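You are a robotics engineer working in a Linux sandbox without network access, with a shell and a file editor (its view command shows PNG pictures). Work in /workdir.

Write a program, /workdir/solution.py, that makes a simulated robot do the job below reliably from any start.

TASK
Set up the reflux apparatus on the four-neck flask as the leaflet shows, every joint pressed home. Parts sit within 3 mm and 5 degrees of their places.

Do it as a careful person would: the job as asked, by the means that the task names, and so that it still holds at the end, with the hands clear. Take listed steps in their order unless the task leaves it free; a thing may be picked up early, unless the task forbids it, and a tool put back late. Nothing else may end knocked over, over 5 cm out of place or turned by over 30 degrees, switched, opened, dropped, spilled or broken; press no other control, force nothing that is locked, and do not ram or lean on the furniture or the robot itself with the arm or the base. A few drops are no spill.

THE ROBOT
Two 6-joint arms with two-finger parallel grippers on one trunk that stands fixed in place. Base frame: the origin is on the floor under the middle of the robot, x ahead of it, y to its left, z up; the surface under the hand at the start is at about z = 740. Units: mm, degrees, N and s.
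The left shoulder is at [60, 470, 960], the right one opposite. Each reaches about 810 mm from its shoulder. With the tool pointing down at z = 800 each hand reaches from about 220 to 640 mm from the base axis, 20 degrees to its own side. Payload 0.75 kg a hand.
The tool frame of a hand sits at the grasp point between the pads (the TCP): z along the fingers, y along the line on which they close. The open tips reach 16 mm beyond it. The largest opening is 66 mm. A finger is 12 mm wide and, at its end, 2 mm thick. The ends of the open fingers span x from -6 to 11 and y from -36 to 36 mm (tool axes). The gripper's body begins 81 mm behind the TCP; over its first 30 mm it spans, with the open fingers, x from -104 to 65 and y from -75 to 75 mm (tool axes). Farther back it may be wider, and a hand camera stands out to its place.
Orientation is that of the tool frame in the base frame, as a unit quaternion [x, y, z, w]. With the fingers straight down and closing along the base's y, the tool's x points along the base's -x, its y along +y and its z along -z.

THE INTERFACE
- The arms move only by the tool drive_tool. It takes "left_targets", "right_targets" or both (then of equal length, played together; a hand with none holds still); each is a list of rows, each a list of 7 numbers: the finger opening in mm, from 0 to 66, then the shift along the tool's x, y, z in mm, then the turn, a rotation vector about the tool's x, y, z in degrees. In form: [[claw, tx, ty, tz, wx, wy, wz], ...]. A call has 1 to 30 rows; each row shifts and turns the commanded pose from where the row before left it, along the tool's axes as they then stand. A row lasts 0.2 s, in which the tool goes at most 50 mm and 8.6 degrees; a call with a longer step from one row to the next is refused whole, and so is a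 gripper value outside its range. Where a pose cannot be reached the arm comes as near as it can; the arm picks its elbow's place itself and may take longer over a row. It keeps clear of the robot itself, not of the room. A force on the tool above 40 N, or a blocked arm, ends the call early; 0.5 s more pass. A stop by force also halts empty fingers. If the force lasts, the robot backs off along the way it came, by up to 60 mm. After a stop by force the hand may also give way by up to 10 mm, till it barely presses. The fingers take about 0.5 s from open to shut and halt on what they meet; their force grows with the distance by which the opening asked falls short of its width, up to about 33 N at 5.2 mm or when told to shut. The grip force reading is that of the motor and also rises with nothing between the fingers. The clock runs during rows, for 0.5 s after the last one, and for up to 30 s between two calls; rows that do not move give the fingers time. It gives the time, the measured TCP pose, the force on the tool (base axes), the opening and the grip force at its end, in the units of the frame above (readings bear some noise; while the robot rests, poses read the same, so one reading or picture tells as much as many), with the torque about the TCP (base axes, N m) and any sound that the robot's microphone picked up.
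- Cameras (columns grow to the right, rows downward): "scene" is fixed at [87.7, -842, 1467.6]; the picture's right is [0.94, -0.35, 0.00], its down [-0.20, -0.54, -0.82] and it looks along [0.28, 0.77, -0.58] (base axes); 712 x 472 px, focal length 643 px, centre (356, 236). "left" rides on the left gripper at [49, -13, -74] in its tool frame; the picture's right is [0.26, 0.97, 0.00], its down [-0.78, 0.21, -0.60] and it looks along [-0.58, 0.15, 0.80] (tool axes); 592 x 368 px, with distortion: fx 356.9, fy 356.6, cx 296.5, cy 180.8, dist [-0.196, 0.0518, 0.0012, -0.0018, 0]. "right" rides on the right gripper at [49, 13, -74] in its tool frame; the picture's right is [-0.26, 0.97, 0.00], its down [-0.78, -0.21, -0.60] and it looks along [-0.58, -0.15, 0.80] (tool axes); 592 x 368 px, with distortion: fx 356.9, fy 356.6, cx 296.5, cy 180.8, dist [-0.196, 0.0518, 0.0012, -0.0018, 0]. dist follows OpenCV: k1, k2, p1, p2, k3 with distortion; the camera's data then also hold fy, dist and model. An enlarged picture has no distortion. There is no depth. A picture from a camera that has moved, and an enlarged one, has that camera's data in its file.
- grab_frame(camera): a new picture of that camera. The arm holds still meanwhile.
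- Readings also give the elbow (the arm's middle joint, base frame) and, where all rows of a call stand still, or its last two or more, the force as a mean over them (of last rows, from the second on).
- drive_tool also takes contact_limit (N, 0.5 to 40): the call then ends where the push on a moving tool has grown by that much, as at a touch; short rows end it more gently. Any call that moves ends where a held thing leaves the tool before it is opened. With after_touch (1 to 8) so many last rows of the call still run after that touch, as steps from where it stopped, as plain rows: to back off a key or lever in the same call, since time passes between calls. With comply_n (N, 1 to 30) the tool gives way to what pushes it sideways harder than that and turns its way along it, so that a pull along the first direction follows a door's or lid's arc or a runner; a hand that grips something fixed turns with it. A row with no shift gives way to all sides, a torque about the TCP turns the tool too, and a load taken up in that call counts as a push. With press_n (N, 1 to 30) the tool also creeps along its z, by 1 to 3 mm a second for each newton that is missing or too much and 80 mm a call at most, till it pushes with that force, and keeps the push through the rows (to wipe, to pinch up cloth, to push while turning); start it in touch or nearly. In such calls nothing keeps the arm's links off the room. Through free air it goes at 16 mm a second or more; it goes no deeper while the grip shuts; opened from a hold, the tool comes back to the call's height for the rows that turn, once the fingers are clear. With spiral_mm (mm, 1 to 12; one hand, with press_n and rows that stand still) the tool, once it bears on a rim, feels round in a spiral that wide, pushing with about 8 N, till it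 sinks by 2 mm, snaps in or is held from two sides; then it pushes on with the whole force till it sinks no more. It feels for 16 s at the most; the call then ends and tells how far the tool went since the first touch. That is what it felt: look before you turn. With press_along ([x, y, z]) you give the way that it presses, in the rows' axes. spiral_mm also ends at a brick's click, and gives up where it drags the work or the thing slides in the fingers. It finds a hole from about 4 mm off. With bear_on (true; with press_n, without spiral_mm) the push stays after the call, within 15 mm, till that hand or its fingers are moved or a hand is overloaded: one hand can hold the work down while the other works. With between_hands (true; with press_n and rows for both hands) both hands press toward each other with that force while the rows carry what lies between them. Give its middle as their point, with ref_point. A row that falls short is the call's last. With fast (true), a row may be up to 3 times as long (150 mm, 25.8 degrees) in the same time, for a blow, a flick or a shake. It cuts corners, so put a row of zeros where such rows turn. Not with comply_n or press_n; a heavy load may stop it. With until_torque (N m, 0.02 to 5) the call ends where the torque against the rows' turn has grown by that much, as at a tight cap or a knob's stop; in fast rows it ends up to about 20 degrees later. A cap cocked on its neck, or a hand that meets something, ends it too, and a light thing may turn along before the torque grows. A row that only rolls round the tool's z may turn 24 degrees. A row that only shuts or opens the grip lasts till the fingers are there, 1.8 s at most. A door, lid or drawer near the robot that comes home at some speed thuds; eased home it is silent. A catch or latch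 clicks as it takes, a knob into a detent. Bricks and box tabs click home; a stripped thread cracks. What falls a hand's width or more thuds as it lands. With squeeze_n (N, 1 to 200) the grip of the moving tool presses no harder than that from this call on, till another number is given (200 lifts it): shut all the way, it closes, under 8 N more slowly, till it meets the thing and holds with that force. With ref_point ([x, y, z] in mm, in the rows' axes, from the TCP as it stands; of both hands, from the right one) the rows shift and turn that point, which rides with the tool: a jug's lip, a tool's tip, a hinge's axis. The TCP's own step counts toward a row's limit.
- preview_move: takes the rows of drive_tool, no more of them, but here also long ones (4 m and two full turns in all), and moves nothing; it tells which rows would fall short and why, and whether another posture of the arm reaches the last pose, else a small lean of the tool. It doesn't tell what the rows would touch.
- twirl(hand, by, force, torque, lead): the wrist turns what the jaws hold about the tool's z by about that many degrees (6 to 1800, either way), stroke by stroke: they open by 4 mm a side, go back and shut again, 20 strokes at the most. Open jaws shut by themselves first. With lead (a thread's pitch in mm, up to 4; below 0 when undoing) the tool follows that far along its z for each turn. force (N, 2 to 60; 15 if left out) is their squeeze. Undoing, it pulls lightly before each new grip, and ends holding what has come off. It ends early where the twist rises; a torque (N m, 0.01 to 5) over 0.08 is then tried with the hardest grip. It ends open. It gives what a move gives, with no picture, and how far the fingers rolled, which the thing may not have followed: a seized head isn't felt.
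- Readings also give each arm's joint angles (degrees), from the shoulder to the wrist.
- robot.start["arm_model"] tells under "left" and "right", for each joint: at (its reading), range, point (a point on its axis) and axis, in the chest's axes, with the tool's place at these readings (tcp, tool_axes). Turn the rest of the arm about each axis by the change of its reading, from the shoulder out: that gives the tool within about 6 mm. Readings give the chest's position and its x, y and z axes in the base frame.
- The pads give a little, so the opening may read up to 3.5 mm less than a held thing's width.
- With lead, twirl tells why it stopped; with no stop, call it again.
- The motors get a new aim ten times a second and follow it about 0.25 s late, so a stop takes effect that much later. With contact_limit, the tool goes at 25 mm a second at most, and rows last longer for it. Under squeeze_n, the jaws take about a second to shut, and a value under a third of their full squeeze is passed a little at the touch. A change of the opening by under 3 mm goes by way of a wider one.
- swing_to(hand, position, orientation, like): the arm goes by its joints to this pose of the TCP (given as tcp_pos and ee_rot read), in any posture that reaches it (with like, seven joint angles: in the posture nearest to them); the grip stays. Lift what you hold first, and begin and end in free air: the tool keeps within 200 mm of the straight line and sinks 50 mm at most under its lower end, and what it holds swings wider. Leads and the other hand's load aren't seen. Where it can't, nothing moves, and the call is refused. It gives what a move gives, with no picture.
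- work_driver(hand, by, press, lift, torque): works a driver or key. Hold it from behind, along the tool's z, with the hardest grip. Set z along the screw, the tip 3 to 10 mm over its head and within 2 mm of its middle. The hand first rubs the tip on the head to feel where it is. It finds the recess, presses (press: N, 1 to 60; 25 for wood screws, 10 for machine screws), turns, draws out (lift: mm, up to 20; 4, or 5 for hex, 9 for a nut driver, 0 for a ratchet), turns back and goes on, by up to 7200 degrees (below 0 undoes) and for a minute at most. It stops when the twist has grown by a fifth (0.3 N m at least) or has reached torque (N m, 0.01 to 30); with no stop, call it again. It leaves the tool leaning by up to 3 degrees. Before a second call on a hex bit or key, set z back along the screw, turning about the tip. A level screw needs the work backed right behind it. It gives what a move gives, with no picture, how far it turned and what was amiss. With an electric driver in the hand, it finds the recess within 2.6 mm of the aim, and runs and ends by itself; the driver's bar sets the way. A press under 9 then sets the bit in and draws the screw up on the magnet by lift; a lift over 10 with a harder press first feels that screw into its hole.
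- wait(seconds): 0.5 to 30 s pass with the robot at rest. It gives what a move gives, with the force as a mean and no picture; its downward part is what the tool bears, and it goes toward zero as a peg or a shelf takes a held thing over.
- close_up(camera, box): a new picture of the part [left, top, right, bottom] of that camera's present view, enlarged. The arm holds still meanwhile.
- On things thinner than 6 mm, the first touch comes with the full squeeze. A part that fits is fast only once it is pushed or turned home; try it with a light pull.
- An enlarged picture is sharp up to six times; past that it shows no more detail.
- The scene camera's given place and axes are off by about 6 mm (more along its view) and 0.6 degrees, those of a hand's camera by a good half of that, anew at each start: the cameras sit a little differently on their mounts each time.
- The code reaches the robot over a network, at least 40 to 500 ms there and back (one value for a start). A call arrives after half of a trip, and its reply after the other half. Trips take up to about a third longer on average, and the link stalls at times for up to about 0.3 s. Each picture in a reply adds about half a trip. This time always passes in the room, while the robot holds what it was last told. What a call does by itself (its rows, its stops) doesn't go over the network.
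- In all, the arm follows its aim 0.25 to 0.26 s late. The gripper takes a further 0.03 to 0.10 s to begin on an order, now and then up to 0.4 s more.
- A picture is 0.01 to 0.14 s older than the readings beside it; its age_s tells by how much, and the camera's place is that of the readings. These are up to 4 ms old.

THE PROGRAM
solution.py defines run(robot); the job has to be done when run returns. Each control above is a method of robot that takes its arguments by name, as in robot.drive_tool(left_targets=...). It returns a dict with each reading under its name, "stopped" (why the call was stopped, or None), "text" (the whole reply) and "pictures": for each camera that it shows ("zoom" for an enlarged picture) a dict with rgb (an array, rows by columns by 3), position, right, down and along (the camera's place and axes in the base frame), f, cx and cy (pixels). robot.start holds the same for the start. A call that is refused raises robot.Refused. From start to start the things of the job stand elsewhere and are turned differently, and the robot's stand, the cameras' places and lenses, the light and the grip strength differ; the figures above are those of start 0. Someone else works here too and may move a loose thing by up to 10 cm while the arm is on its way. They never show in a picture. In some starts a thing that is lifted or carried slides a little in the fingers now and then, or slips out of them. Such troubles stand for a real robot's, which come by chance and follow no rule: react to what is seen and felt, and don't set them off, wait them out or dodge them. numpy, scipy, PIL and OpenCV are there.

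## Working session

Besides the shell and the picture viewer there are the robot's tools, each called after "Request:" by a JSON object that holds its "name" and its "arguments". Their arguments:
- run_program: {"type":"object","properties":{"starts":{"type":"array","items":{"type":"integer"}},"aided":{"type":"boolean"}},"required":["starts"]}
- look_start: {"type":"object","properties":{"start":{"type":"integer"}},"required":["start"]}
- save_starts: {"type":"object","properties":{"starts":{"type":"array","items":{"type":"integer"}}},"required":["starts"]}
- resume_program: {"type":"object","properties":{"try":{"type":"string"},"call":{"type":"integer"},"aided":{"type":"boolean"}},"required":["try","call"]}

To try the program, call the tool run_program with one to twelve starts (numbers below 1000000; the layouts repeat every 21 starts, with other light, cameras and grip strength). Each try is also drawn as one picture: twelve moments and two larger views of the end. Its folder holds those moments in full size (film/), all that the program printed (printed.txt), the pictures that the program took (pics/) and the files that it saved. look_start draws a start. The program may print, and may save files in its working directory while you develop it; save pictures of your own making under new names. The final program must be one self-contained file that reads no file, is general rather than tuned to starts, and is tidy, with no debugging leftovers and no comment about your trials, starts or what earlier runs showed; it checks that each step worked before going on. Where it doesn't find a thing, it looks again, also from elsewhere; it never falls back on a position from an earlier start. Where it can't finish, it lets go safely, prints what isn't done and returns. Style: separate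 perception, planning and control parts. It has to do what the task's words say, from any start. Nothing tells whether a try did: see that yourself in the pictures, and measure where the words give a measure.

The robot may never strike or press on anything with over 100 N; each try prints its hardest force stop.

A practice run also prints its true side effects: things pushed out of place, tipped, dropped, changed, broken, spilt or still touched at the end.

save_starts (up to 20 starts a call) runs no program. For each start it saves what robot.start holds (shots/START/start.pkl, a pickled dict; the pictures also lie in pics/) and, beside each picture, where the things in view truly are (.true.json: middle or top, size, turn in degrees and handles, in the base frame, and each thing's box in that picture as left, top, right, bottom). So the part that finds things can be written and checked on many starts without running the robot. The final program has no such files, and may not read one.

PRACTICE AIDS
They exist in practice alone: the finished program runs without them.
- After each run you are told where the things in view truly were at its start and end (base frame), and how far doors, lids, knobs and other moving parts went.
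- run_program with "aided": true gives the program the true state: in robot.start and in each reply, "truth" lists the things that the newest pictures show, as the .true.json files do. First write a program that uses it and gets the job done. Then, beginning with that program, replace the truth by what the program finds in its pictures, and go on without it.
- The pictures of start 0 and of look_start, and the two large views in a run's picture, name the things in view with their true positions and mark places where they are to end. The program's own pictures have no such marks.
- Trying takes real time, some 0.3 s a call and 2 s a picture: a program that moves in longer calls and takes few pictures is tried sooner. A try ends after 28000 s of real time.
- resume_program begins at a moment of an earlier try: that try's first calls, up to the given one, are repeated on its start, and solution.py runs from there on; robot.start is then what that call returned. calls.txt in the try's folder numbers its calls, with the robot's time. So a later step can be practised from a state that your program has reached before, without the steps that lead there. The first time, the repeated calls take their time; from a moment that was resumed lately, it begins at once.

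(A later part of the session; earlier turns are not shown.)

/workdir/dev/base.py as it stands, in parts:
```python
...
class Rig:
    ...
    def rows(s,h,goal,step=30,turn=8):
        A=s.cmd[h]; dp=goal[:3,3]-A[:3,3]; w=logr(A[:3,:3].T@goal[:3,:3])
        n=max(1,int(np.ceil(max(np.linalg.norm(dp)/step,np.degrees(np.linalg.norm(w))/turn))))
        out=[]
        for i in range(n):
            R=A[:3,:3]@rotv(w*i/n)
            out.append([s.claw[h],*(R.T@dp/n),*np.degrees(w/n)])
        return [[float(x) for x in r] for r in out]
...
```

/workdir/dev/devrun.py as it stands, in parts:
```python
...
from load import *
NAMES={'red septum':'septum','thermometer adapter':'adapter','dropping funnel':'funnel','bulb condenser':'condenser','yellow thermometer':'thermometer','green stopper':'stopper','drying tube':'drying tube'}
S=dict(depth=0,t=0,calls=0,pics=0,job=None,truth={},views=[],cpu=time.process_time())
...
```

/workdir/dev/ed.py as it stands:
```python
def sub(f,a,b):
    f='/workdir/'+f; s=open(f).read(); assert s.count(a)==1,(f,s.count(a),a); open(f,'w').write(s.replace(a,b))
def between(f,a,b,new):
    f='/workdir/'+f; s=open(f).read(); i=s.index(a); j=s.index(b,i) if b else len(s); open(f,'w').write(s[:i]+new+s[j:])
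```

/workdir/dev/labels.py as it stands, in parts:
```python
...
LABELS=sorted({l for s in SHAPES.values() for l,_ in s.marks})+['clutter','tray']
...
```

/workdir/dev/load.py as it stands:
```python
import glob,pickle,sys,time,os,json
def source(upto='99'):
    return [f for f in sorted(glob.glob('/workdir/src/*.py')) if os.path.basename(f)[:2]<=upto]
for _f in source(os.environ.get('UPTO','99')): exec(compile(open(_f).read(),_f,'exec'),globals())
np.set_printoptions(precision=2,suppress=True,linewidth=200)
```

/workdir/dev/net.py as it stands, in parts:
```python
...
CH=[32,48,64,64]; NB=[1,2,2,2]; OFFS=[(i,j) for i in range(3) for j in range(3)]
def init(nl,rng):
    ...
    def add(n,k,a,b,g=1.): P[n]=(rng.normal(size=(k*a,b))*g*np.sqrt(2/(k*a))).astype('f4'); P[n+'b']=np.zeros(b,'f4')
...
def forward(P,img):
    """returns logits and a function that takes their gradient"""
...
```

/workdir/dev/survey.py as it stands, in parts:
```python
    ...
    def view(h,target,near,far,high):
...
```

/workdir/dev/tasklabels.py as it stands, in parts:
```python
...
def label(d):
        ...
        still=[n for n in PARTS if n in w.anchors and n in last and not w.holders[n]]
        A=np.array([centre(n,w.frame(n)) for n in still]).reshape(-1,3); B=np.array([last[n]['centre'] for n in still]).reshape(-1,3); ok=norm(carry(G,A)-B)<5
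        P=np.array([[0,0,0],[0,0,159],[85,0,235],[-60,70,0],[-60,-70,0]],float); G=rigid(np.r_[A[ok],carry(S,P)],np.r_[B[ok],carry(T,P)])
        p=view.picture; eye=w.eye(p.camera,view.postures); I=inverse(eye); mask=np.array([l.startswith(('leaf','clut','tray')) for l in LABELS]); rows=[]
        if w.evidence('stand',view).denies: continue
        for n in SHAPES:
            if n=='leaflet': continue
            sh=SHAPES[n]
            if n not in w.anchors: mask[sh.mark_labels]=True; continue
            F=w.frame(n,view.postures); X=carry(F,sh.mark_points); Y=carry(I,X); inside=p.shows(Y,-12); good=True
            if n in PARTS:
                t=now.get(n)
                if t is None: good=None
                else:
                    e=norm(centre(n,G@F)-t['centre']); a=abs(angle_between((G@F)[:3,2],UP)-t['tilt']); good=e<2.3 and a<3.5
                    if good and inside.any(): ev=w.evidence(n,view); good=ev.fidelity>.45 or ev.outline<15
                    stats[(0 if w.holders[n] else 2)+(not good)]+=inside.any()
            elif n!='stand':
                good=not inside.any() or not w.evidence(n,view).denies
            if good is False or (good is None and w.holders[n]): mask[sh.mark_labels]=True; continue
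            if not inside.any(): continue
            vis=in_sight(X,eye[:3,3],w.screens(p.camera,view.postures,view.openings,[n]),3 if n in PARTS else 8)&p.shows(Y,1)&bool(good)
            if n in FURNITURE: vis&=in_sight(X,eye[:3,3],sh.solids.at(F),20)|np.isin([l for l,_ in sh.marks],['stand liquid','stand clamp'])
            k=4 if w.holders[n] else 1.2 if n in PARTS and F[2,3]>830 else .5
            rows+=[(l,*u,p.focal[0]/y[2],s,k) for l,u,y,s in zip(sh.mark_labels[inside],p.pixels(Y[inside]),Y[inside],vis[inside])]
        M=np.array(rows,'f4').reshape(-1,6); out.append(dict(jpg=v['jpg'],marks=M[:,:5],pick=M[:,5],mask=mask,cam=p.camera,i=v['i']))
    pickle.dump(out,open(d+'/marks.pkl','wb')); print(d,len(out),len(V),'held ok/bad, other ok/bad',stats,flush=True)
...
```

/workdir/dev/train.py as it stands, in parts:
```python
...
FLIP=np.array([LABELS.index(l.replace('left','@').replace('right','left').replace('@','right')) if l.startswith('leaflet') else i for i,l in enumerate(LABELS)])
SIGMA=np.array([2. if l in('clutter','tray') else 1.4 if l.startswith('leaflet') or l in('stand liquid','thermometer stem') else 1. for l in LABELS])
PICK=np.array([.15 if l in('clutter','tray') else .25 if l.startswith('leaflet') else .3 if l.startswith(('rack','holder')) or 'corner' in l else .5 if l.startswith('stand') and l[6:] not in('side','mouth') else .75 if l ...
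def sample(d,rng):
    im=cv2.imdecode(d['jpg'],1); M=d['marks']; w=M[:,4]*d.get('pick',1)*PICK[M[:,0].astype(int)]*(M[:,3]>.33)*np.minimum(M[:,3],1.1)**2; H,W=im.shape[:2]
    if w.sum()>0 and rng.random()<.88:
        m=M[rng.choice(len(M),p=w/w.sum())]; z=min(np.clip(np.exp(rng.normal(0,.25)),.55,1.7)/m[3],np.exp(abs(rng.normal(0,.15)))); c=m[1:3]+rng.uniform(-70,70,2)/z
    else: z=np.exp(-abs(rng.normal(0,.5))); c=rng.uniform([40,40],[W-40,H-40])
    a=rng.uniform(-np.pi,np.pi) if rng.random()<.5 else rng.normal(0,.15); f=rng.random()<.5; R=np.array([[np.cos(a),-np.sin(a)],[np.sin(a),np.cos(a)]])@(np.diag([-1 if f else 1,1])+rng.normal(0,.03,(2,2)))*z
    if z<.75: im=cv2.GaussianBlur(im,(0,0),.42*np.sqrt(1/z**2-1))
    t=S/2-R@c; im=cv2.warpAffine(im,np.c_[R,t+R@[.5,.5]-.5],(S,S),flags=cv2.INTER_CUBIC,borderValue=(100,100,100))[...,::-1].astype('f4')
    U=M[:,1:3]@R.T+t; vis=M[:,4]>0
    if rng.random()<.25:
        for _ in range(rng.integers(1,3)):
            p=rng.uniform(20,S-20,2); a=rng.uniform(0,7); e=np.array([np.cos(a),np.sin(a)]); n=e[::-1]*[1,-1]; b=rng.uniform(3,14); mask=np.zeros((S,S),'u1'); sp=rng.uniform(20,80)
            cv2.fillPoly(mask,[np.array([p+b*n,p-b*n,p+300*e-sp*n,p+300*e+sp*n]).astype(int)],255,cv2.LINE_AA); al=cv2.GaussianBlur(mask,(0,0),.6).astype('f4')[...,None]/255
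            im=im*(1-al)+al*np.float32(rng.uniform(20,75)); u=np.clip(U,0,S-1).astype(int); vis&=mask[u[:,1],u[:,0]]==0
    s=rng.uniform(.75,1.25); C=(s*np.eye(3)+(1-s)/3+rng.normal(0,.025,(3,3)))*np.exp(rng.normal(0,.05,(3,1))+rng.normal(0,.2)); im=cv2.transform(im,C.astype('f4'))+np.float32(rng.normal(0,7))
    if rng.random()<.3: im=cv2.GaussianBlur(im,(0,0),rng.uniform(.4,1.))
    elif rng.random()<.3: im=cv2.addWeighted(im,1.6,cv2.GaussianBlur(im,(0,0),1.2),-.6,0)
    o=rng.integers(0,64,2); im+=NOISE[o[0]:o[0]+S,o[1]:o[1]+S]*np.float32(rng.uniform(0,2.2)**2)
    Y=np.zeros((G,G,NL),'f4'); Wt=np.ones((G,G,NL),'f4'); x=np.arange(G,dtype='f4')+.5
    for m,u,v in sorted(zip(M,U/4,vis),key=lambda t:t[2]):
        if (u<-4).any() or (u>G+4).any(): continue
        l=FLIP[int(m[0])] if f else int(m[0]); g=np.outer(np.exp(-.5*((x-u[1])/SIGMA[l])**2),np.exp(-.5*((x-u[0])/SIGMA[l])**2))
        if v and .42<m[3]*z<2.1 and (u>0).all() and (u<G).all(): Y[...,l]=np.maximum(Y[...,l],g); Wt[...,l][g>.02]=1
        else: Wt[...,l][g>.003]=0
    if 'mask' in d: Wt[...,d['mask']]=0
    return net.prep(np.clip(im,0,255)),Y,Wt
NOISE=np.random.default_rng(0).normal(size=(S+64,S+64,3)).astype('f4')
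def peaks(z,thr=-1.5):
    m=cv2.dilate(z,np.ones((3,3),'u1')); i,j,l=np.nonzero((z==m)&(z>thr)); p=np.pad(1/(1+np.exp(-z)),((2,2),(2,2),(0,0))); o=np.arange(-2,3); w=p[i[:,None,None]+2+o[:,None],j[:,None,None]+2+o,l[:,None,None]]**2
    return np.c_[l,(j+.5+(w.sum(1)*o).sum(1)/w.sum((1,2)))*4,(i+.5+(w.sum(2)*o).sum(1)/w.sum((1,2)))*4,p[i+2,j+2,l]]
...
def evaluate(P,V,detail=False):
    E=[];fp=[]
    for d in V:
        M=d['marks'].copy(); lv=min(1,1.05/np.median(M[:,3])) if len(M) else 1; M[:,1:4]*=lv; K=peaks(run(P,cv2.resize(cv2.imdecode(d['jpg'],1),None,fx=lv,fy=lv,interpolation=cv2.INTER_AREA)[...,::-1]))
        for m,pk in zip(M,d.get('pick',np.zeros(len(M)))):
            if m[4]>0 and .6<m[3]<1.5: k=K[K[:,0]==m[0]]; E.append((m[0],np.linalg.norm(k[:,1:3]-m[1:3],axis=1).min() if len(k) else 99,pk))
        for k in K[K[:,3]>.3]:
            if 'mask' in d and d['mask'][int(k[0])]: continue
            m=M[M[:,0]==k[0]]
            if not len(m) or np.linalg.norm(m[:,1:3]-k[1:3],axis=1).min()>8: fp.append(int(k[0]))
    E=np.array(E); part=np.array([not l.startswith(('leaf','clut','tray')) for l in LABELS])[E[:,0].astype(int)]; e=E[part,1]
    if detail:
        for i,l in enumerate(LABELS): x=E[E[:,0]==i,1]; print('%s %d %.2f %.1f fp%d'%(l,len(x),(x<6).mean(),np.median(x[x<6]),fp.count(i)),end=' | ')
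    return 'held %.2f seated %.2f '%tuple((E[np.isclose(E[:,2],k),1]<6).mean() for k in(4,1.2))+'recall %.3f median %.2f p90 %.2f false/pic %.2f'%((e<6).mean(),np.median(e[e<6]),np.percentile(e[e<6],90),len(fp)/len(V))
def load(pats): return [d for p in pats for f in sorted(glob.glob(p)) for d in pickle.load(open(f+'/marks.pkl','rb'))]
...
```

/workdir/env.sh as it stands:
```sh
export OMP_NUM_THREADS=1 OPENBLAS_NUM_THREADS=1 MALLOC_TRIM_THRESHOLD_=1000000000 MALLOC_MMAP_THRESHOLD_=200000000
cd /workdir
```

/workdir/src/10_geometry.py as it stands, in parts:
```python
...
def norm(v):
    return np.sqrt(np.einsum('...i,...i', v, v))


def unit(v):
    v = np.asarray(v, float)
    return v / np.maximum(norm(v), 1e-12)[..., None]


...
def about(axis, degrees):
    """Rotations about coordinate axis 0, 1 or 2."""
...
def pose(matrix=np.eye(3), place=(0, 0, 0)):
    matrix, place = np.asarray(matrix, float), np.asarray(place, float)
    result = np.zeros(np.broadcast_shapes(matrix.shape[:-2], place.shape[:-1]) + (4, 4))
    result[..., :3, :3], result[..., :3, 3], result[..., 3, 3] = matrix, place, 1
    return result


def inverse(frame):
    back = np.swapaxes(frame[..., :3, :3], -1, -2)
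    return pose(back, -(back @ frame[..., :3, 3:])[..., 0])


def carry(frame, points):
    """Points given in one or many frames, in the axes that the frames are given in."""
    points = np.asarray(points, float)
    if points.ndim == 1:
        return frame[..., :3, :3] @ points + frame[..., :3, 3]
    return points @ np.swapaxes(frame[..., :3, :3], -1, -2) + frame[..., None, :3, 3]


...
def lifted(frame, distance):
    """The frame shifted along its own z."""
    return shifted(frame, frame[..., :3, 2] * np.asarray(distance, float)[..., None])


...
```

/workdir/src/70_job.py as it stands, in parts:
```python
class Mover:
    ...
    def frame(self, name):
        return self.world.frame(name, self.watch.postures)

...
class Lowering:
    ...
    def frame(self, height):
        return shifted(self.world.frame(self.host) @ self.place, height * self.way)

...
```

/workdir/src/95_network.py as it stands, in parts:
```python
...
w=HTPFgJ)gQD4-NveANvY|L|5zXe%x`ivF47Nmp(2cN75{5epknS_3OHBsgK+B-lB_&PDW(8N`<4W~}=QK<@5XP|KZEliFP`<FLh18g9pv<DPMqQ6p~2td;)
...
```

View /workdir/tmp/v.png

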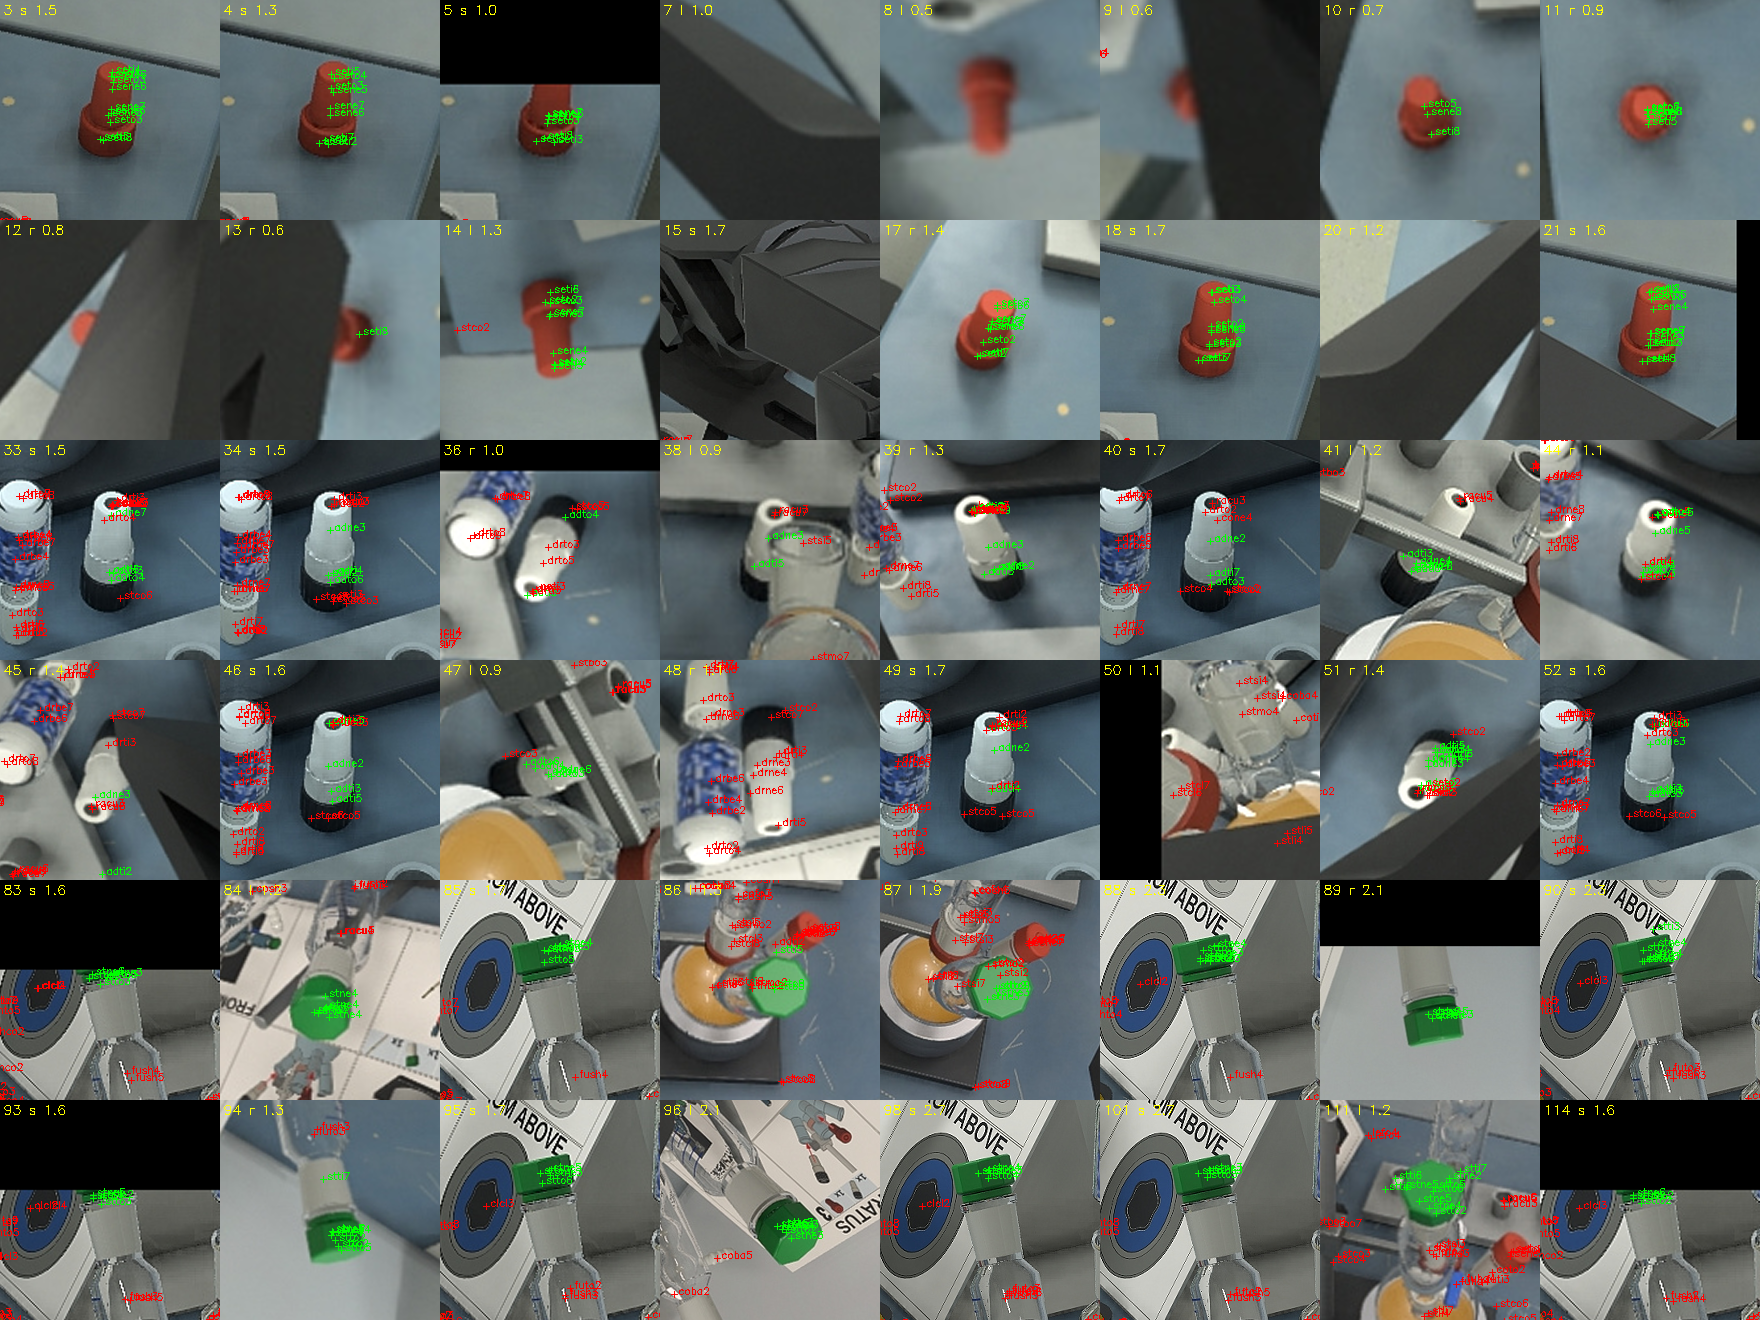

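```bash
cd /workdir && . env.sh && (python3 dev/tasklabels.py runs/028_start202[5-9] > tmp/l1.log & python3 dev/tasklabels.py runs/028_start203* > tmp/l2.log; wait); cat tmp/l1.log tmp/l2.log; cat dev/net.py | cut -c1-240; python3 - <<'E'
import sys; sys.path.insert(0,'/workdir/dev')
from train import *
P=pickle.load(open('nets/c.pkl','rb'))
import warnings; warnings.simplefilter('ignore')
print('train task',evaluate(P,load(["runs/027_start202[123]"])[::3]))
print('train survey',evaluate(P,load(["runs/020_start101*"])[::6]))
V=load(["runs/028_start202[567]","runs/028_start203[034]"])[::4]
print('new c',evaluate(P,V)); print('new b',evaluate(pickle.load(open('nets/b.pkl','rb')),V))
E
```

```text
runs/028_start2025 91 94 held ok/bad, other ok/bad [ 35   7 375   2]
runs/028_start2026 110 113 held ok/bad, other ok/bad [ 49   7 427  13]
runs/028_start2027 90 93 held ok/bad, other ok/bad [ 40   1 380   2]
runs/028_start2028 231 236 held ok/bad, other ok/bad [   7    2 1023    7]
runs/028_start2029 103 106 held ok/bad, other ok/bad [  0   0 463  18]
runs/028_start2030 104 107 held ok/bad, other ok/bad [ 37  13 386  29]
runs/028_start2031 302 305 held ok/bad, other ok/bad [   0    0 1033   71]
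runs/028_start2032 339 343 held ok/bad, other ok/bad [  34    4 1159   51]
runs/028_start2033 96 99 held ok/bad, other ok/bad [ 31  12 352   6]
runs/028_start2034 106 109 held ok/bad, other ok/bad [ 39   3 414  44]
import numpy as np
from scipy.linalg.blas import sgemm
CH=[32,48,64,64]; NB=[1,2,2,2]; OFFS=[(i,j) for i in range(3) for j in range(3)]
def init(nl,rng):
    P={}
    def add(n,k,a,b,g=1.): P[n]=(rng.normal(size=(k*a,b))*g*np.sqrt(2/(k*a))).astype('f4'); P[n+'b']=np.zeros(b,'f4')
    add('stem',9,48,CH[0],.7)
    for l,c in enumerate(CH):
        if l: add(f'down{l}',1,4*CH[l-1],c)
        for b in range(NB[l]): add(f'enc{l}{b}',9,c,c,.4)
    for l in(2,1,0): add(f'up{l}',1,CH[l+1],4*CH[l],.4); add(f'dec{l}',9,CH[l],CH[l],.4)
    add('hid',1,CH[0],96); add('out',1,96,nl,.05); P['outb']-=7; return P
def s2d(x,k): B,H,W,C=x.shape; return x.reshape(B,H//k,k,W//k,k*C).transpose(0,1,3,2,4).reshape(B,H//k,W//k,k*k*C)
def d2s(x,k): B,H,W,C=x.shape; return x.reshape(B,H,W,k,C//k).transpose(0,1,3,2,4).reshape(B,H*k,W*k,C//k//k)
def padded(x,relu):
    B,H,W,C=x.shape; n=B*(H+1)*(W+1); buf=np.zeros((n+2*(W+2),C),'f4'); v=buf[W+2:W+2+n].reshape(B,H+1,W+1,C)[:,:H,:W]
    if relu: np.maximum(x,0,out=v)
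    else: v[:]=x
    return buf,v
def shifted_gemm(buf,Ws,shape):
    B,H,W=shape; n=B*(H+1)*(W+1); Y=np.empty((n,Ws.shape[2]),'f4'); offs=[i*(W+1)+j for i,j in OFFS]; WT=[w.T for w in Ws]
    for a in range(0,n,512):
        y=Y[a:a+512].T; m=y.shape[1]
        for k,o in enumerate(offs): sgemm(1.,WT[k],buf[a+o:a+o+m].T,float(k>0),y,0,0,1)
    return Y.reshape(B,H+1,W+1,-1)[:,:H,:W]
def forward(P,img):
    """returns logits and a function that takes their gradient"""
    G={}
    def c3(n,x,res=True):
        buf,v=padded(x,res); Ws=P[n].reshape(9,x.shape[3],-1); y=shifted_gemm(buf,Ws,x.shape[:3])+P[n+'b']
        if res: y+=x
        def back(g):
            B,H,W,_=g.shape; gb,_=padded(g,False); N=B*(H+1)*(W+1); D=np.zeros_like(Ws); DT=[d.T for d in D]; offs=[i*(W+1)+j for i,j in OFFS]
            for a in range(0,N,512):
                y=gb[W+2+a:W+2+min(a+512,N)].T; m=y.shape[1]
                for k,o in enumerate(offs): sgemm(1.,y,buf[a+o:a+o+m].T,1.,DT[k],0,1,1)
            G[n]=D.reshape(P[n].shape); G[n+'b']=np.ones(len(gb),'f4')@gb
            if res: r=shifted_gemm(gb,np.ascontiguousarray(Ws[::-1].transpose(0,2,1)),x.shape[:3])*(x>0); r+=g; return r
        return y,back
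    def c1(n,x):
        a=np.maximum(x,0).reshape(-1,x.shape[3]); y=a@P[n]; y+=P[n+'b']
        def back(g):
            g=g.reshape(len(a),-1); G[n]=a.T@g; G[n+'b']=np.ones(len(g),'f4')@g; r=g@P[n].T; r*=a>0; return r.reshape(x.shape)
        return y.reshape(*x.shape[:3],-1),back
    K={}; x,K['stem']=c3('stem',s2d(img,4),False); E=[]
    for l in range(4):
        if l: x,K[f'down{l}']=c1(f'down{l}',s2d(x,2))
        for b in range(NB[l]): x,K[f'enc{l}{b}']=c3(f'enc{l}{b}',x)
        E.append(x)
    for l in(2,1,0):
        u,K[f'up{l}']=c1(f'up{l}',x); x,K[f'dec{l}']=c3(f'dec{l}',E[l]+d2s(u,2))
    x,K['hid']=c1('hid',x); x,K['out']=c1('out',x)
    def backward(g):
        g=K['hid'](K['out'](g)); S=[]
        for l in(0,1,2): g=K[f'dec{l}'](g); S.append(g); g=K[f'up{l}'](s2d(g,2))
        for l in(3,2,1,0):
            if l<3: g=g+S[l]
            for b in range(NB[l])[::-1]: g=K[f'enc{l}{b}'](g)
            if l: g=d2s(K[f'down{l}'](g),2)
        K['stem'](g); return G
    return x,backward
def prep(rgb): return (np.sqrt(rgb.astype('f4'))-10)*np.float32(.35)
def orth(G):
    X=G.T if G.shape[0]>G.shape[1] else G; X=X/(np.linalg.norm(X)+1e-12)
    for _ in range(5): A=X@X.T; X=3.4445*X+(-4.775*A+2.0315*A@A)@X
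    return X.T if G.shape[0]>G.shape[1] else X
class Opt:
    def __init__(s,P): s.m={k:np.zeros_like(v) for k,v in P.items()}; s.v={k:np.zeros_like(v) for k,v in P.items()}; s.t=0; s.n=None
    def step(s,P,G,lr,wd=.02):
        s.t+=1; n=np.sqrt(sum(float((g*g).sum()) for g in G.values())); s.n=n if s.n is None else .98*s.n+.02*min(n,2*s.n); c=np.float32(min(1,1.5*s.n/n))
        for k,g in G.items():
            g=g*c
            if g.ndim==2 and k!='out': s.m[k]=.95*s.m[k]+g; P[k]*=np.float32(1-lr*wd); P[k]-=np.float32(lr*max(1,g.shape[1]/g.shape[0])**.5)*orth(g+.95*s.m[k])
            else: s.m[k]=.9*s.m[k]+.1*g; s.v[k]=.995*s.v[k]+.005*g*g; P[k]-=np.float32(lr*.25)*s.m[k]/np.float32(1-.9**s.t)/(np.sqrt(s.v[k]/np.float32(1-.995**s.t))+np.float32(1e-8))
if __name__=='__main__':
    import time; rng=np.random.default_rng(0); P=init(48,rng); P['out']*=20; print(sum(v.size for v in P.values()))
    x=rng.normal(size=(2,64,96,3)).astype('f4'); y,b=forward(P,x); g=rng.normal(size=y.shape).astype('f4'); G=b(g)
    for k in('stem','enc10','down2','up1','dec0','enc31b','hid'):
        d=G[k]/np.linalg.norm(G[k])*.003; f=lambda s:(forward({**P,k:P[k]+s*d},x)[0].astype(float)*g).sum(); print(k,(f(1)-f(-1))/2,(G[k]*d).sum())
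    x=rng.normal(size=(8,192,192,3)).astype('f4'); O=Opt(P); t=time.process_time()
    for _ in range(5): y,b=forward(P,x); G=b(y)
    print((time.process_time()-t)/5); t=time.process_time(); O.step(P,G,.01); print(time.process_time()-t)
train task held 0.72 seated 0.85 recall 0.857 median 1.31 p90 3.47 false/pic 4.34
train survey held nan seated nan recall 0.872 median 1.42 p90 3.81 false/pic 5.82
new c held 0.50 seated 0.83 recall 0.836 median 1.37 p90 3.40 false/pic 4.43
new b held 0.38 seated 0.53 recall 0.751 median 1.50 p90 3.99 false/pic 6.23
```

```bash
cd /workdir && . env.sh && cat > tmp/closeups.py <<'E'
import sys; sys.path.insert(0,'/workdir/dev')
from train import *
from labels import LABELS,PARTS
D=load(["runs/020_start10*","runs/02[678]_*"]); rows=[]; rng=np.random.default_rng(1)
for n in('septum','stopper','adapter','drying tube','thermometer'):
    a,b=LABELS.index(n+' tip'),LABELS.index(n+' top'); C=[]; L=PARTS[n].length
    for d in D:
        M=d['marks']; A,B=M[M[:,0]==a],M[M[:,0]==b]
        if len(A) and len(B) and A[0,4] and B[0,4] and 1.5<A[0,3]<4:
            f=357 if d['cam']!='scene' else None; s=(A[0,3]+B[0,3])/2; e=np.linalg.norm(A[0,1:3]-B[0,1:3])/s/L; C.append((np.degrees(np.arccos(min(e,1)))*np.sign(B[0,3]-A[0,3]),s,d,A[0],B[0]))
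    row=[]
    for want in(-60,-40,-20,0,20,35,50,70):
        i=int(np.argmin([abs(c[0]-want)/12-c[1] for c in C])); _,s,d,A,B=C.pop(i); k=200/(L+28)/s; u=(A[1:3]+B[1:3])/2
        row.append(cv2.warpAffine(cv2.imdecode(d['jpg'],1),np.array([[k,0,110-k*u[0]],[0,k,110-k*u[1]]]),(220,220),flags=cv2.INTER_CUBIC))
    rows.append(np.hstack(row))
cv2.imwrite('tmp/v.png',np.vstack(rows))
E
python3 tmp/closeups.py
```

```text
(no output)
```

View /workdir/tmp/v.png

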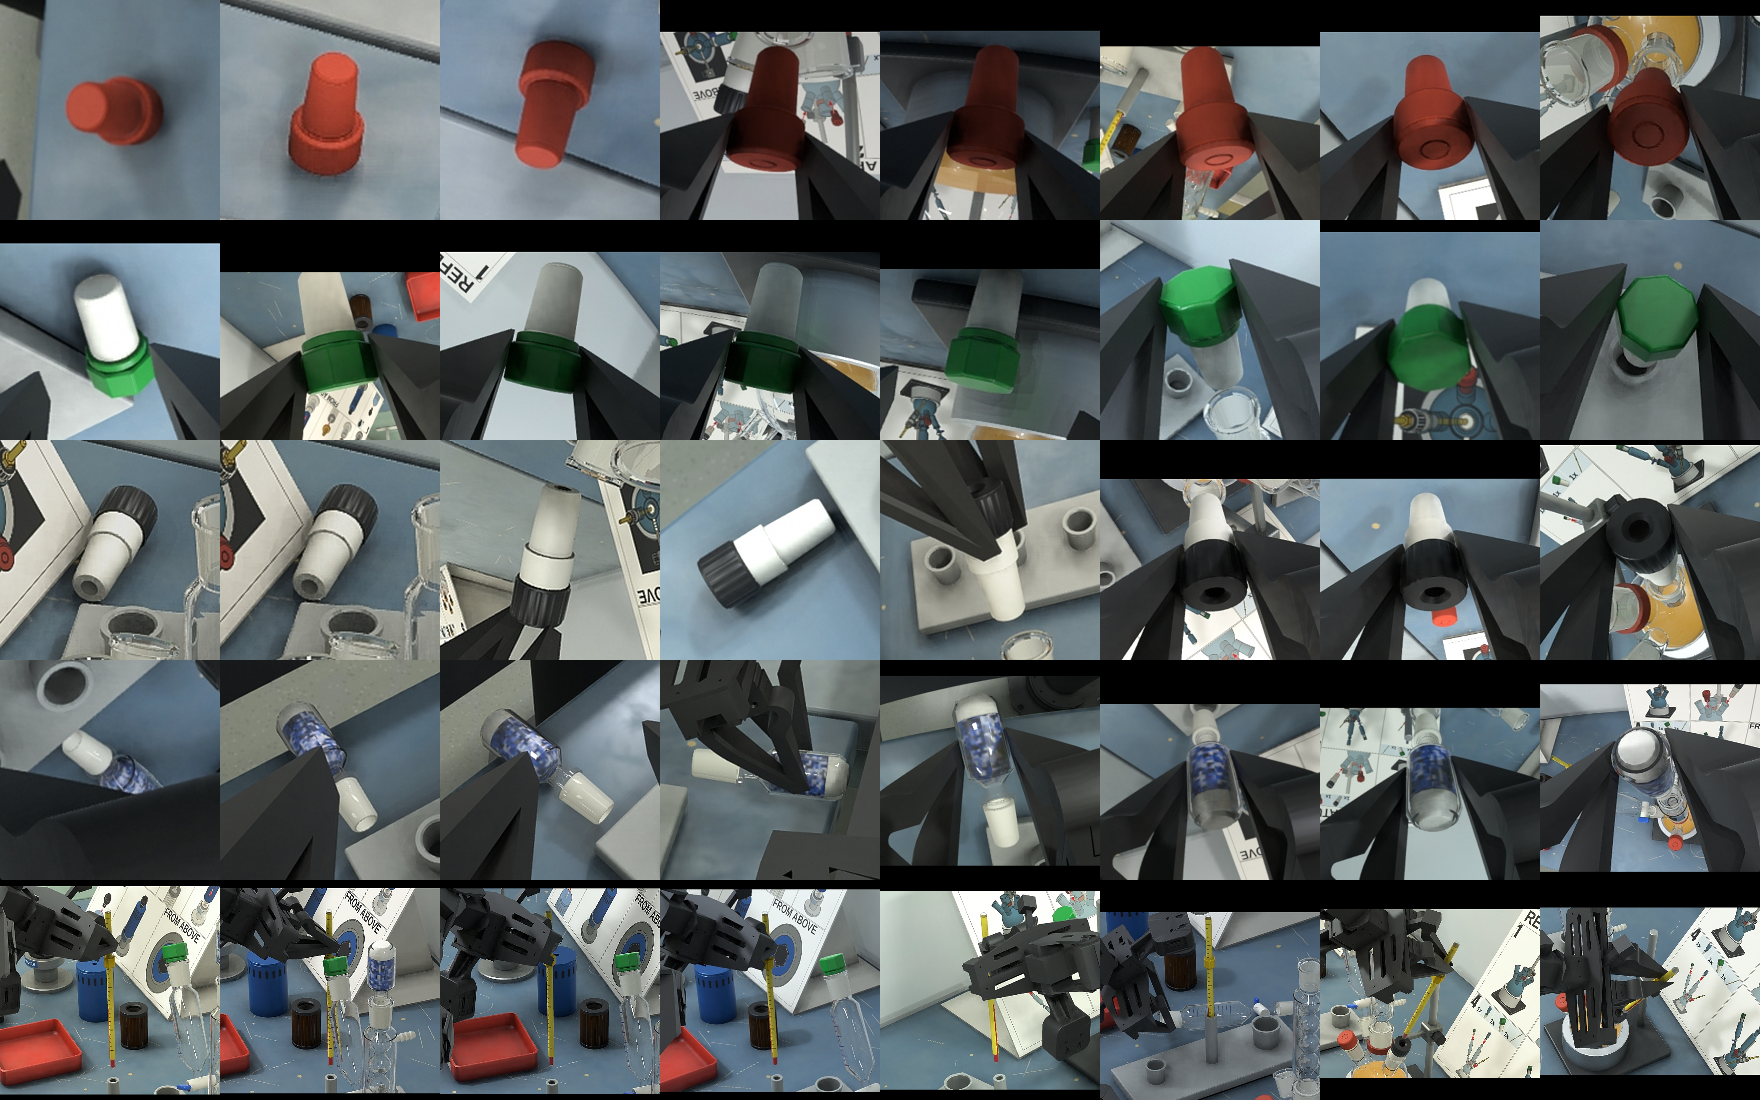

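```bash
cd /workdir && . env.sh && cat > dev/sprites.py <<'E'
"""renders the small parts from all sides -> tmp/sprites.pkl"""
import sys; sys.path.insert(0,'/workdir/dev')
from load import *
SC=1.7
lin=lambda *c:(np.array(c)/255.)**2.2
RED,GREEN,WHITE,BLACK,YELLOW=lin(192,58,44),lin(36,140,62),lin(232,231,224),lin(48,48,52),lin(214,190,58)
def patch(prof,colour,mod=None,gloss=.05,n=300,step=.2):
    p=np.array(prof,float); s=np.r_[0,np.cumsum(norm(np.diff(p,axis=0)))]; t=np.arange(0,s[-1],step); z,r=np.interp(t,s,p[:,0]),np.interp(t,s,p[:,1]); a=np.arange(n)*2*np.pi/n
    Z,A=np.meshgrid(z,a,indexing='ij'); R=np.maximum(r,.05)[:,None]*(mod(A,Z,r[:,None]) if mod else 1+0*A); X=np.stack([R*np.cos(A),R*np.sin(A),Z],-1)
    N=unit(np.cross(np.roll(X,-1,1)-np.roll(X,1,1),np.gradient(X,axis=0))); C=colour(Z,R,A) if callable(colour) else np.broadcast_to(colour,X.shape)
    return np.c_[X.reshape(-1,3),N.reshape(-1,3),C.reshape(-1,3),np.full(Z.size,gloss)].astype('f4')
poly=lambda k:lambda A,Z,r:np.cos(np.pi/k)/np.cos(A%(2*np.pi/k)-np.pi/k)
ao=lambda Z,z,w=2.:(1-.45*np.exp(-np.abs(Z-z)/w))[...,None]
def beads(rng):
    T=cv2.resize(rng.random((16,40)).astype('f4'),(300,120),interpolation=cv2.INTER_CUBIC)
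    return lambda Z,R,A:(lambda t:lin(38,46,112)+(lin(165,178,225)-lin(38,46,112))*t**2)(np.clip(T[np.clip(((Z-44)*4).astype(int),0,119),(A/2/np.pi*299.9).astype(int)],0,1)[...,None])
def model(n,rng):
    cone=[(0,7.),(.8,7.8),(26.5,9.6)]
    if n=='septum': return patch([(0,0),*cone[:2],(26,9.6),(26.2,11.5),(27.8,11.7),(28.2,12.6),(39.3,12.6),(41,11.5),(41,0)],lambda Z,R,A:RED*ao(Z,26.2,1.5)*(1-.6*((Z>40.9)&(abs(R-4.6)<.35)))[...,None])
    if n=='stopper': return np.r_[patch([(0,0),*cone],lambda Z,R,A:WHITE*.85*ao(Z,26.5)),patch([(26.5,9),(26.5,11.1),(28.7,11.1)],GREEN*.7,gloss=.3),patch([(28.7,10),(28.7,12.6),(29.7,13.6),(42.3,13.6),(43.5,12.4),(43.5,0)],GREEN,poly(8),.3)]
    if n=='adapter': return np.r_[patch([(20,4),(0,4),*cone,(26.5,10.7),(27,11.1),(40.8,11.1)],lambda Z,R,A:WHITE*ao(Z,26.3,1)*np.where(R<4.2,.35*np.exp(-Z/4),1)[...,None]),
        patch([(40.8,10),(40.8,11.5),(41.5,12),(57,12),(58,11),(58,5.7),(55,4),(42,4)],lambda Z,R,A:BLACK*np.where(R<5.6,.5*np.exp((Z-58)/2),1)[...,None],lambda A,Z,r:1+.03*(r>11.6)*(np.cos(20*A)-.5),.12)]
    if n=='drying tube': return np.r_[patch([(26,6),(0,6),*cone,(26.5,6)],WHITE*.95,gloss=.3),patch([(36,0),(36,5),(41,9),(45,11.5)],WHITE*rng.uniform(.35,.8)),patch([(45,12),(72,12)],beads(rng),gloss=.4),patch([(72,12),(77,11.5),(83,9.5),(85,6),(85.5,0)],WHITE*rng.uniform(.7,1),gloss=.3)]
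    ticks=lambda Z,R,A:np.where(((Z%5<.7)&(abs(A-1.5)<.8+.4*(Z%10<1))&(Z>20)&(Z<198))[...,None],BLACK,np.where(((abs(A-2.9)<.25)&(Z<80))[...,None],RED,YELLOW))
    return np.r_[patch([(0,0),(1,2.4),(3,3.4),(8,3.4)],lin(165,70,65),gloss=.3,n=90),patch([(8,3.5),(203,3.5)],ticks,gloss=.2,n=90),patch([(138,3),(138,6.2),(139,6.9),(151,6.9),(152,6.2),(152,3)],lin(205,170,30),poly(6),.2,n=180),patch([(203,3.5),(206,3),(207,0)],lin(150,135,110),gloss=.3,n=90)]
SHELL=patch([(26.5,8.5),(29,5.5),(34,5.5),(44,13.5),(77,13.5),(85,10)],WHITE,gloss=1.)
def splat(M,F,f,lo,size,col):
    Y=M[:,:3]@F[:3,:3].T.astype('f4')+F[:3,3].astype('f4'); u=((Y[:,:2]/Y[:,2:]*f-lo)*1.5).astype(int); o=np.argsort(-Y[:,2]); k=(u[:,1]*size[0]+u[:,0])[o]
    idx=np.full(size[0]*size[1],-1); idx[k]=o; on=idx>=0; i=idx[on]; out=np.zeros((len(idx),4),'f4'); z=np.full(len(idx),1e9); z[on]=Y[i,2]
    out[on]=col(M[i],M[i,3:6]@F[:3,:3].T,-unit(Y[i])); return out.reshape(size[1],size[0],4),z.reshape(size[1],size[0])
def render(n,rng):
    sh=PARTS[n]; M=model(n,rng); far=max(np.exp(rng.uniform(np.log(90),np.log(900))),1.6*sh.length); el=np.degrees(np.arcsin(rng.uniform(-1,1)))
    F=lifted(pose(about(0,90+el)@about(2,rng.uniform(0,360)),(0,0,far)),-sh.length/2); f=SC*far; Y=carry(F,M[::7,:3]); U=Y[:,:2]/Y[:,2:]*f; lo=U.min(0)-16; half=np.ceil((U.max(0)+16-lo)/2).astype(int); size=half*3
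    L=unit(rng.normal(size=(3,3))+[0,0,-.6]); P=rng.dirichlet([1,1,1])*rng.uniform(.3,1.3); amb=rng.uniform(.15,.55); sky=unit(L[0]+[0,0,-.5]); tint=np.exp(rng.normal(0,.06,3)); gain=np.exp(rng.normal(-.1,.25))
    def spec(N,V): return (np.maximum((N[:,None]*unit(L+V[:,None])).sum(-1),0)**rng.uniform(30,120))@P
    def shade(m,N,V):
        N=N*np.sign((N*V).sum(1))[:,None]; e=amb*(1+.5*N@sky)+np.maximum(N@L.T,0)@P
        return np.c_[gain*(m[:,6:9]*e[:,None]*tint+(m[:,9]*(1.5*spec(N,V)+.06))[:,None]*.6),np.ones(len(m))]
    im,z=splat(M,F,f,lo,size,shade)
    if n=='drying tube':
        def glass(m,N,V):
            c=np.abs((N*V).sum(1)); a=np.clip(.08+.8*(1-c)**3,0,1); t=rng.uniform(.03,.45)*(1+np.sin(25*c+rng.uniform(0,6))); s=spec(N,V)*1.2; return np.c_[np.outer(a*t+s,np.ones(3)),np.clip(a+s,0,1)]
        g,zg=splat(SHELL,F,f,lo,size,glass); g*=(zg<z+.5)[...,None]; im=g+im*(1-g[...,3:])
    a=im[...,3:]; im[...,:3]=np.clip(im[...,:3]/np.maximum(a,1e-3),0,1)**(1/2.2)*a; im=cv2.resize(im,tuple(half*2),interpolation=cv2.INTER_AREA)
    Y=carry(F,sh.mark_points); return dict(png=cv2.imencode('.png',(im*255).astype('u1'))[1],marks=np.c_[sh.mark_labels,Y[:,:2]/Y[:,2:]*f-lo,f/Y[:,2]].astype('f4'))
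if __name__=='__main__':
    rng=np.random.default_rng(0); N=int(sys.argv[1]); out=[render(n,rng) for i in range(N) for n in('septum','stopper','adapter','drying tube','adapter' if i%2 else 'thermometer')]
    pickle.dump(out,open('/workdir/tmp/sprites.pkl','wb'))
E
time python3 dev/sprites.py 20; python3 - <<'E'
import sys; sys.path.insert(0,'/workdir/dev')
from ed import *
sub('dev/train.py',"    U=M[:,1:3]@R.T+t; vis=M[:,4]>0\n","""    U=M[:,1:3]@R.T+t; vis=M[:,4]>0
    if SPRITES and rng.random()<.33:
        for _ in range(rng.integers(1,4)):
            sp=SPRITES[rng.integers(len(SPRITES))]; px=cv2.imdecode(sp['png'],-1).astype('f4'); m=sp['marks']; k=np.clip(np.exp(rng.normal(0,.27)),.52,1.7)/1.7; a=rng.uniform(0,7); Q=k*np.array([[np.cos(a),-np.sin(a)],[np.sin(a),np.cos(a)]])
            o=rng.uniform(15,S-15,2)-Q@m[rng.integers(len(m)),1:3]; px=cv2.GaussianBlur(px,(0,0),rng.uniform(.35,.75)/k); px=cv2.warpAffine(px,np.c_[Q,o+Q@[.5,.5]-.5],(S,S)); al=px[...,3]/255
            if rng.random()<.6: im*=1-np.float32(rng.uniform(.1,.5))*cv2.blur(cv2.blur(np.roll(al,rng.integers(-8,9,2),(0,1)),(9,9)),(7,7))[...,None]
            im=im*(1-al[...,None])+px[...,:3]; u=np.clip(U,0,S-1).astype(int); vis&=al[u[:,1],u[:,0]]<.5
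            U=np.r_[U,m[:,1:3]@Q.T+o]; vis=np.r_[vis,np.ones(len(m),bool)]; M=np.r_[M,np.c_[m[:,:3],m[:,3]*k/z,np.ones(len(m))]]
""")
sub('dev/train.py',"NOISE=np.random","SPRITES=pickle.load(open('/workdir/tmp/sprites.pkl','rb'))\nNOISE=np.random")
sub('dev/train.py',"p=np.pad(1/(1+np.exp(-z))","p=np.pad(1/(1+np.exp(-np.maximum(z,-30)))")
E
python3 - <<'E'
import sys; sys.path.insert(0,'/workdir/dev')
from train import *
D=load(["runs/027_start2021","runs/020_start1012"]); rng=np.random.default_rng(0); ims=[]
t=time.time()
while len(ims)<36:
    x,Y,W=sample(D[rng.integers(len(D))],rng); im=((x/.35+10)**2).astype('u1')[...,::-1].copy(); y=cv2.resize(Y.max(2),(192,192),interpolation=cv2.INTER_CUBIC); im[y>.85]=(255,0,255); ims.append(im)
print((time.time()-t)/36)
cv2.imwrite('tmp/v.png',np.vstack([np.hstack(ims[i:i+9]) for i in range(0,36,9)]))
E
```

```text
0.009325921535491943
real	0m4.661s
user	0m4.538s
sys	0m0.072s
```

View /workdir/tmp/v.png

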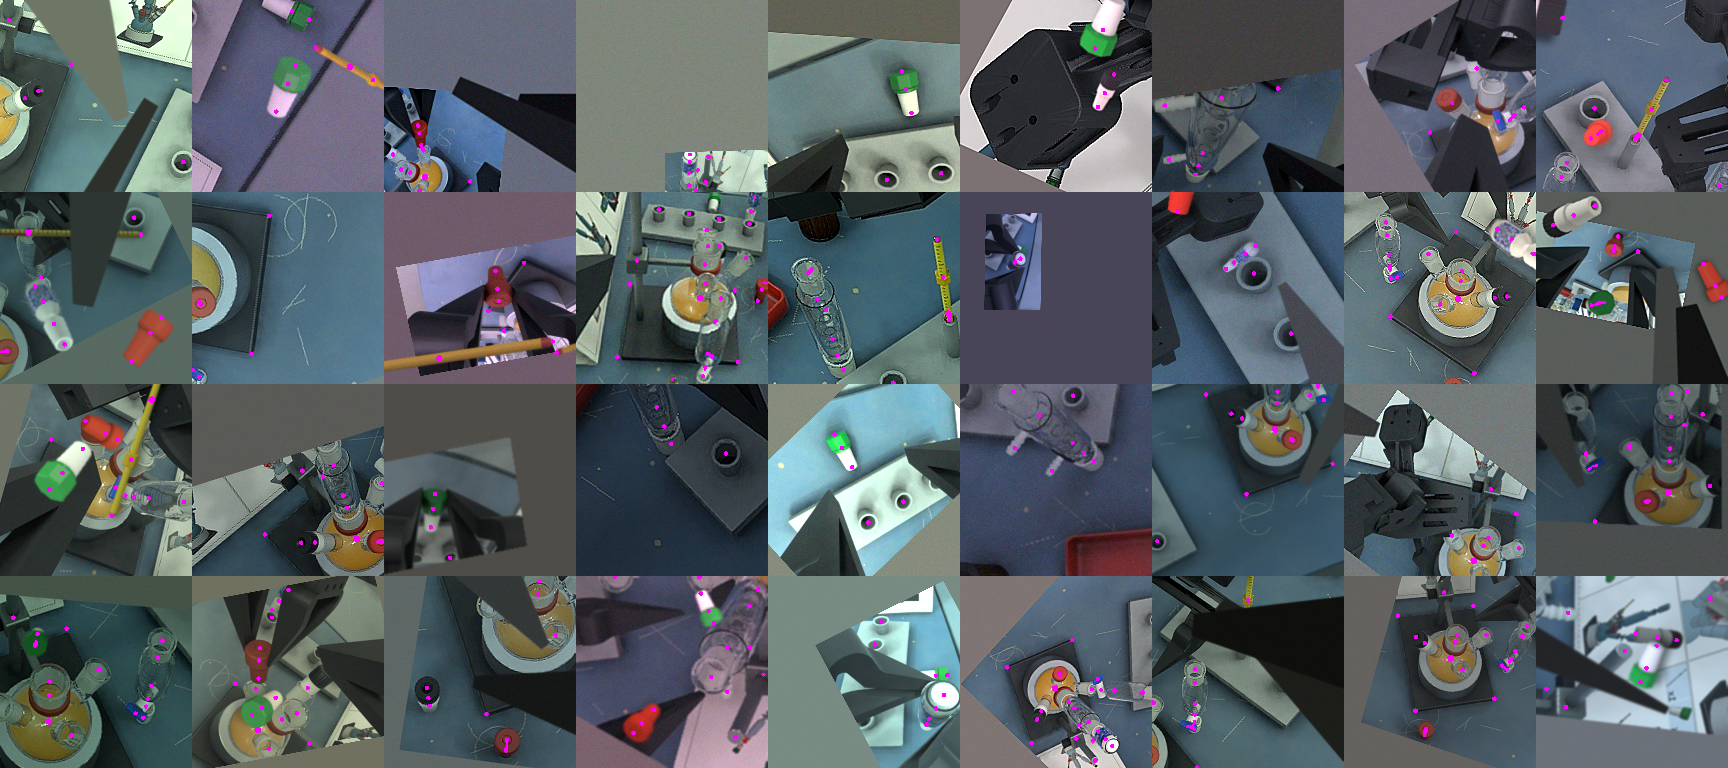

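```bash
cd /workdir && . env.sh && sed -i 's/gain=np.exp(rng.normal(-.1,.25))/gain=np.exp(rng.normal(-.25,.28))/' dev/sprites.py && (python3 dev/sprites.py 900 &
python3 - <<'E'
import sys; sys.path.insert(0,'/workdir/dev')
from ed import *
sub('dev/tasklabels.py',"            if n not in w.anchors: mask[sh.mark_labels]=True; continue\n            F=w.frame(n,view.postures); X=",
"""            t=now.get(n); plain=n in PARTS and n not in FACINGS and t is not None and t['tilt']==180 and t['foot_top_z'][0]<742 and not w.holders.get(n)
            if n not in w.anchors and not plain: mask[sh.mark_labels]=True; continue
            F=inverse(G)@lifted(pose(about(0,180),t['centre']),-sh.length/2) if plain else w.frame(n,view.postures); X=""")
sub('dev/tasklabels.py',"            if n in PARTS:\n                t=now.get(n)","            if plain: pass\n            elif n in PARTS:\n                t=now.get(n)")
sub('dev/tasklabels.py',"k=4 if w.holders[n] else","k=1.5 if plain else 4 if w.holders[n] else")
sub('dev/train.py',"'held %.2f seated %.2f '%tuple((E[np.isclose(E[:,2],k),1]<6).mean() for k in(4,1.2))","'held %.2f seated %.2f inverted %.2f '%tuple((E[np.isclose(E[:,2],k),1]<6).mean() for k in(4,1.2,1.5))")
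sub('dev/net.py',"CH=[32,48,64,64]","CH=[40,64,80,80]"); sub('dev/net.py',"add('hid',1,CH[0],96); add('out',1,96,nl,.05)","add('hid',1,CH[0],112); add('out',1,112,nl,.05)")
import net,pickle,numpy as np
O=pickle.load(open('nets/c.pkl','rb')); N=net.init(len(O['outb']),np.random.default_rng(0))
for k in [k for k in N if N[k].ndim==2]:
    a=9 if k[:3] in('ste','enc','dec') else 4 if k[:4]=='down' else 1; b=4 if k[:2]=='up' else 1
    o=O[k].reshape(a,-1,b,O[k].shape[1]//b); n=N[k].reshape(a,-1,b,N[k].shape[1]//b); n*=o.std()/n.std()*.5; n[:,:,:,:o.shape[3]]=0; n[:,:o.shape[1],:,:o.shape[3]]=o
    N[k+'b'].reshape(b,-1)[:,:o.shape[3]]=O[k+'b'].reshape(b,-1)
pickle.dump(N,open('nets/d0.pkl','wb')); x=np.random.default_rng(0).normal(size=(1,64,64,3)).astype('f4')*.3; print(abs(net.forward(N,x)[0]-net.forward(O,x)[0]).max(),sum(v.size for v in N.values()))
E
python3 dev/tasklabels.py runs/028_start2028 runs/028_start2031; wait); ls -la tmp/sprites.pkl; python3 - <<'E'
import pickle
for r,k in(('2028',3),('2031',4),('2032',0),('2029',2)):
    f='/workdir/runs/028_start%s/marks.pkl'%r; D=pickle.load(open(f,'rb')); D=D[:40]+D[40::k] if k else D[:110]+D[110::5]; pickle.dump(D,open(f,'wb')); print(len(D))
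E
python3 dev/pack.py nets/c.pkl 0.25
( nice python3 dev/train.py '{"train":["runs/01[89]_start10*","runs/020_start10*","runs/026_*","runs/027_*","runs/028_start202[569]","runs/028_start203[0234]"],"val":["runs/028_start202[78]","runs/028_start2031"],"skip":3,"task":0.5,"steps":42000,"every":3000,"lr":0.005,"wd":0.04,"decay":0.9,"init":"nets/d0.pkl","out":"nets/d.pkl"}' > tmp/d.log 2>&1 & )
```

```text
0.0 569000
runs/028_start2028 231 236 held ok/bad, other ok/bad [   7    2 1023    7]
runs/028_start2031 302 305 held ok/bad, other ok/bad [   0    0 1033   71]
-rw-r--r-- 1 agent agent 36391303 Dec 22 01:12 tmp/sprites.pkl
104
106
156
72
255245
```

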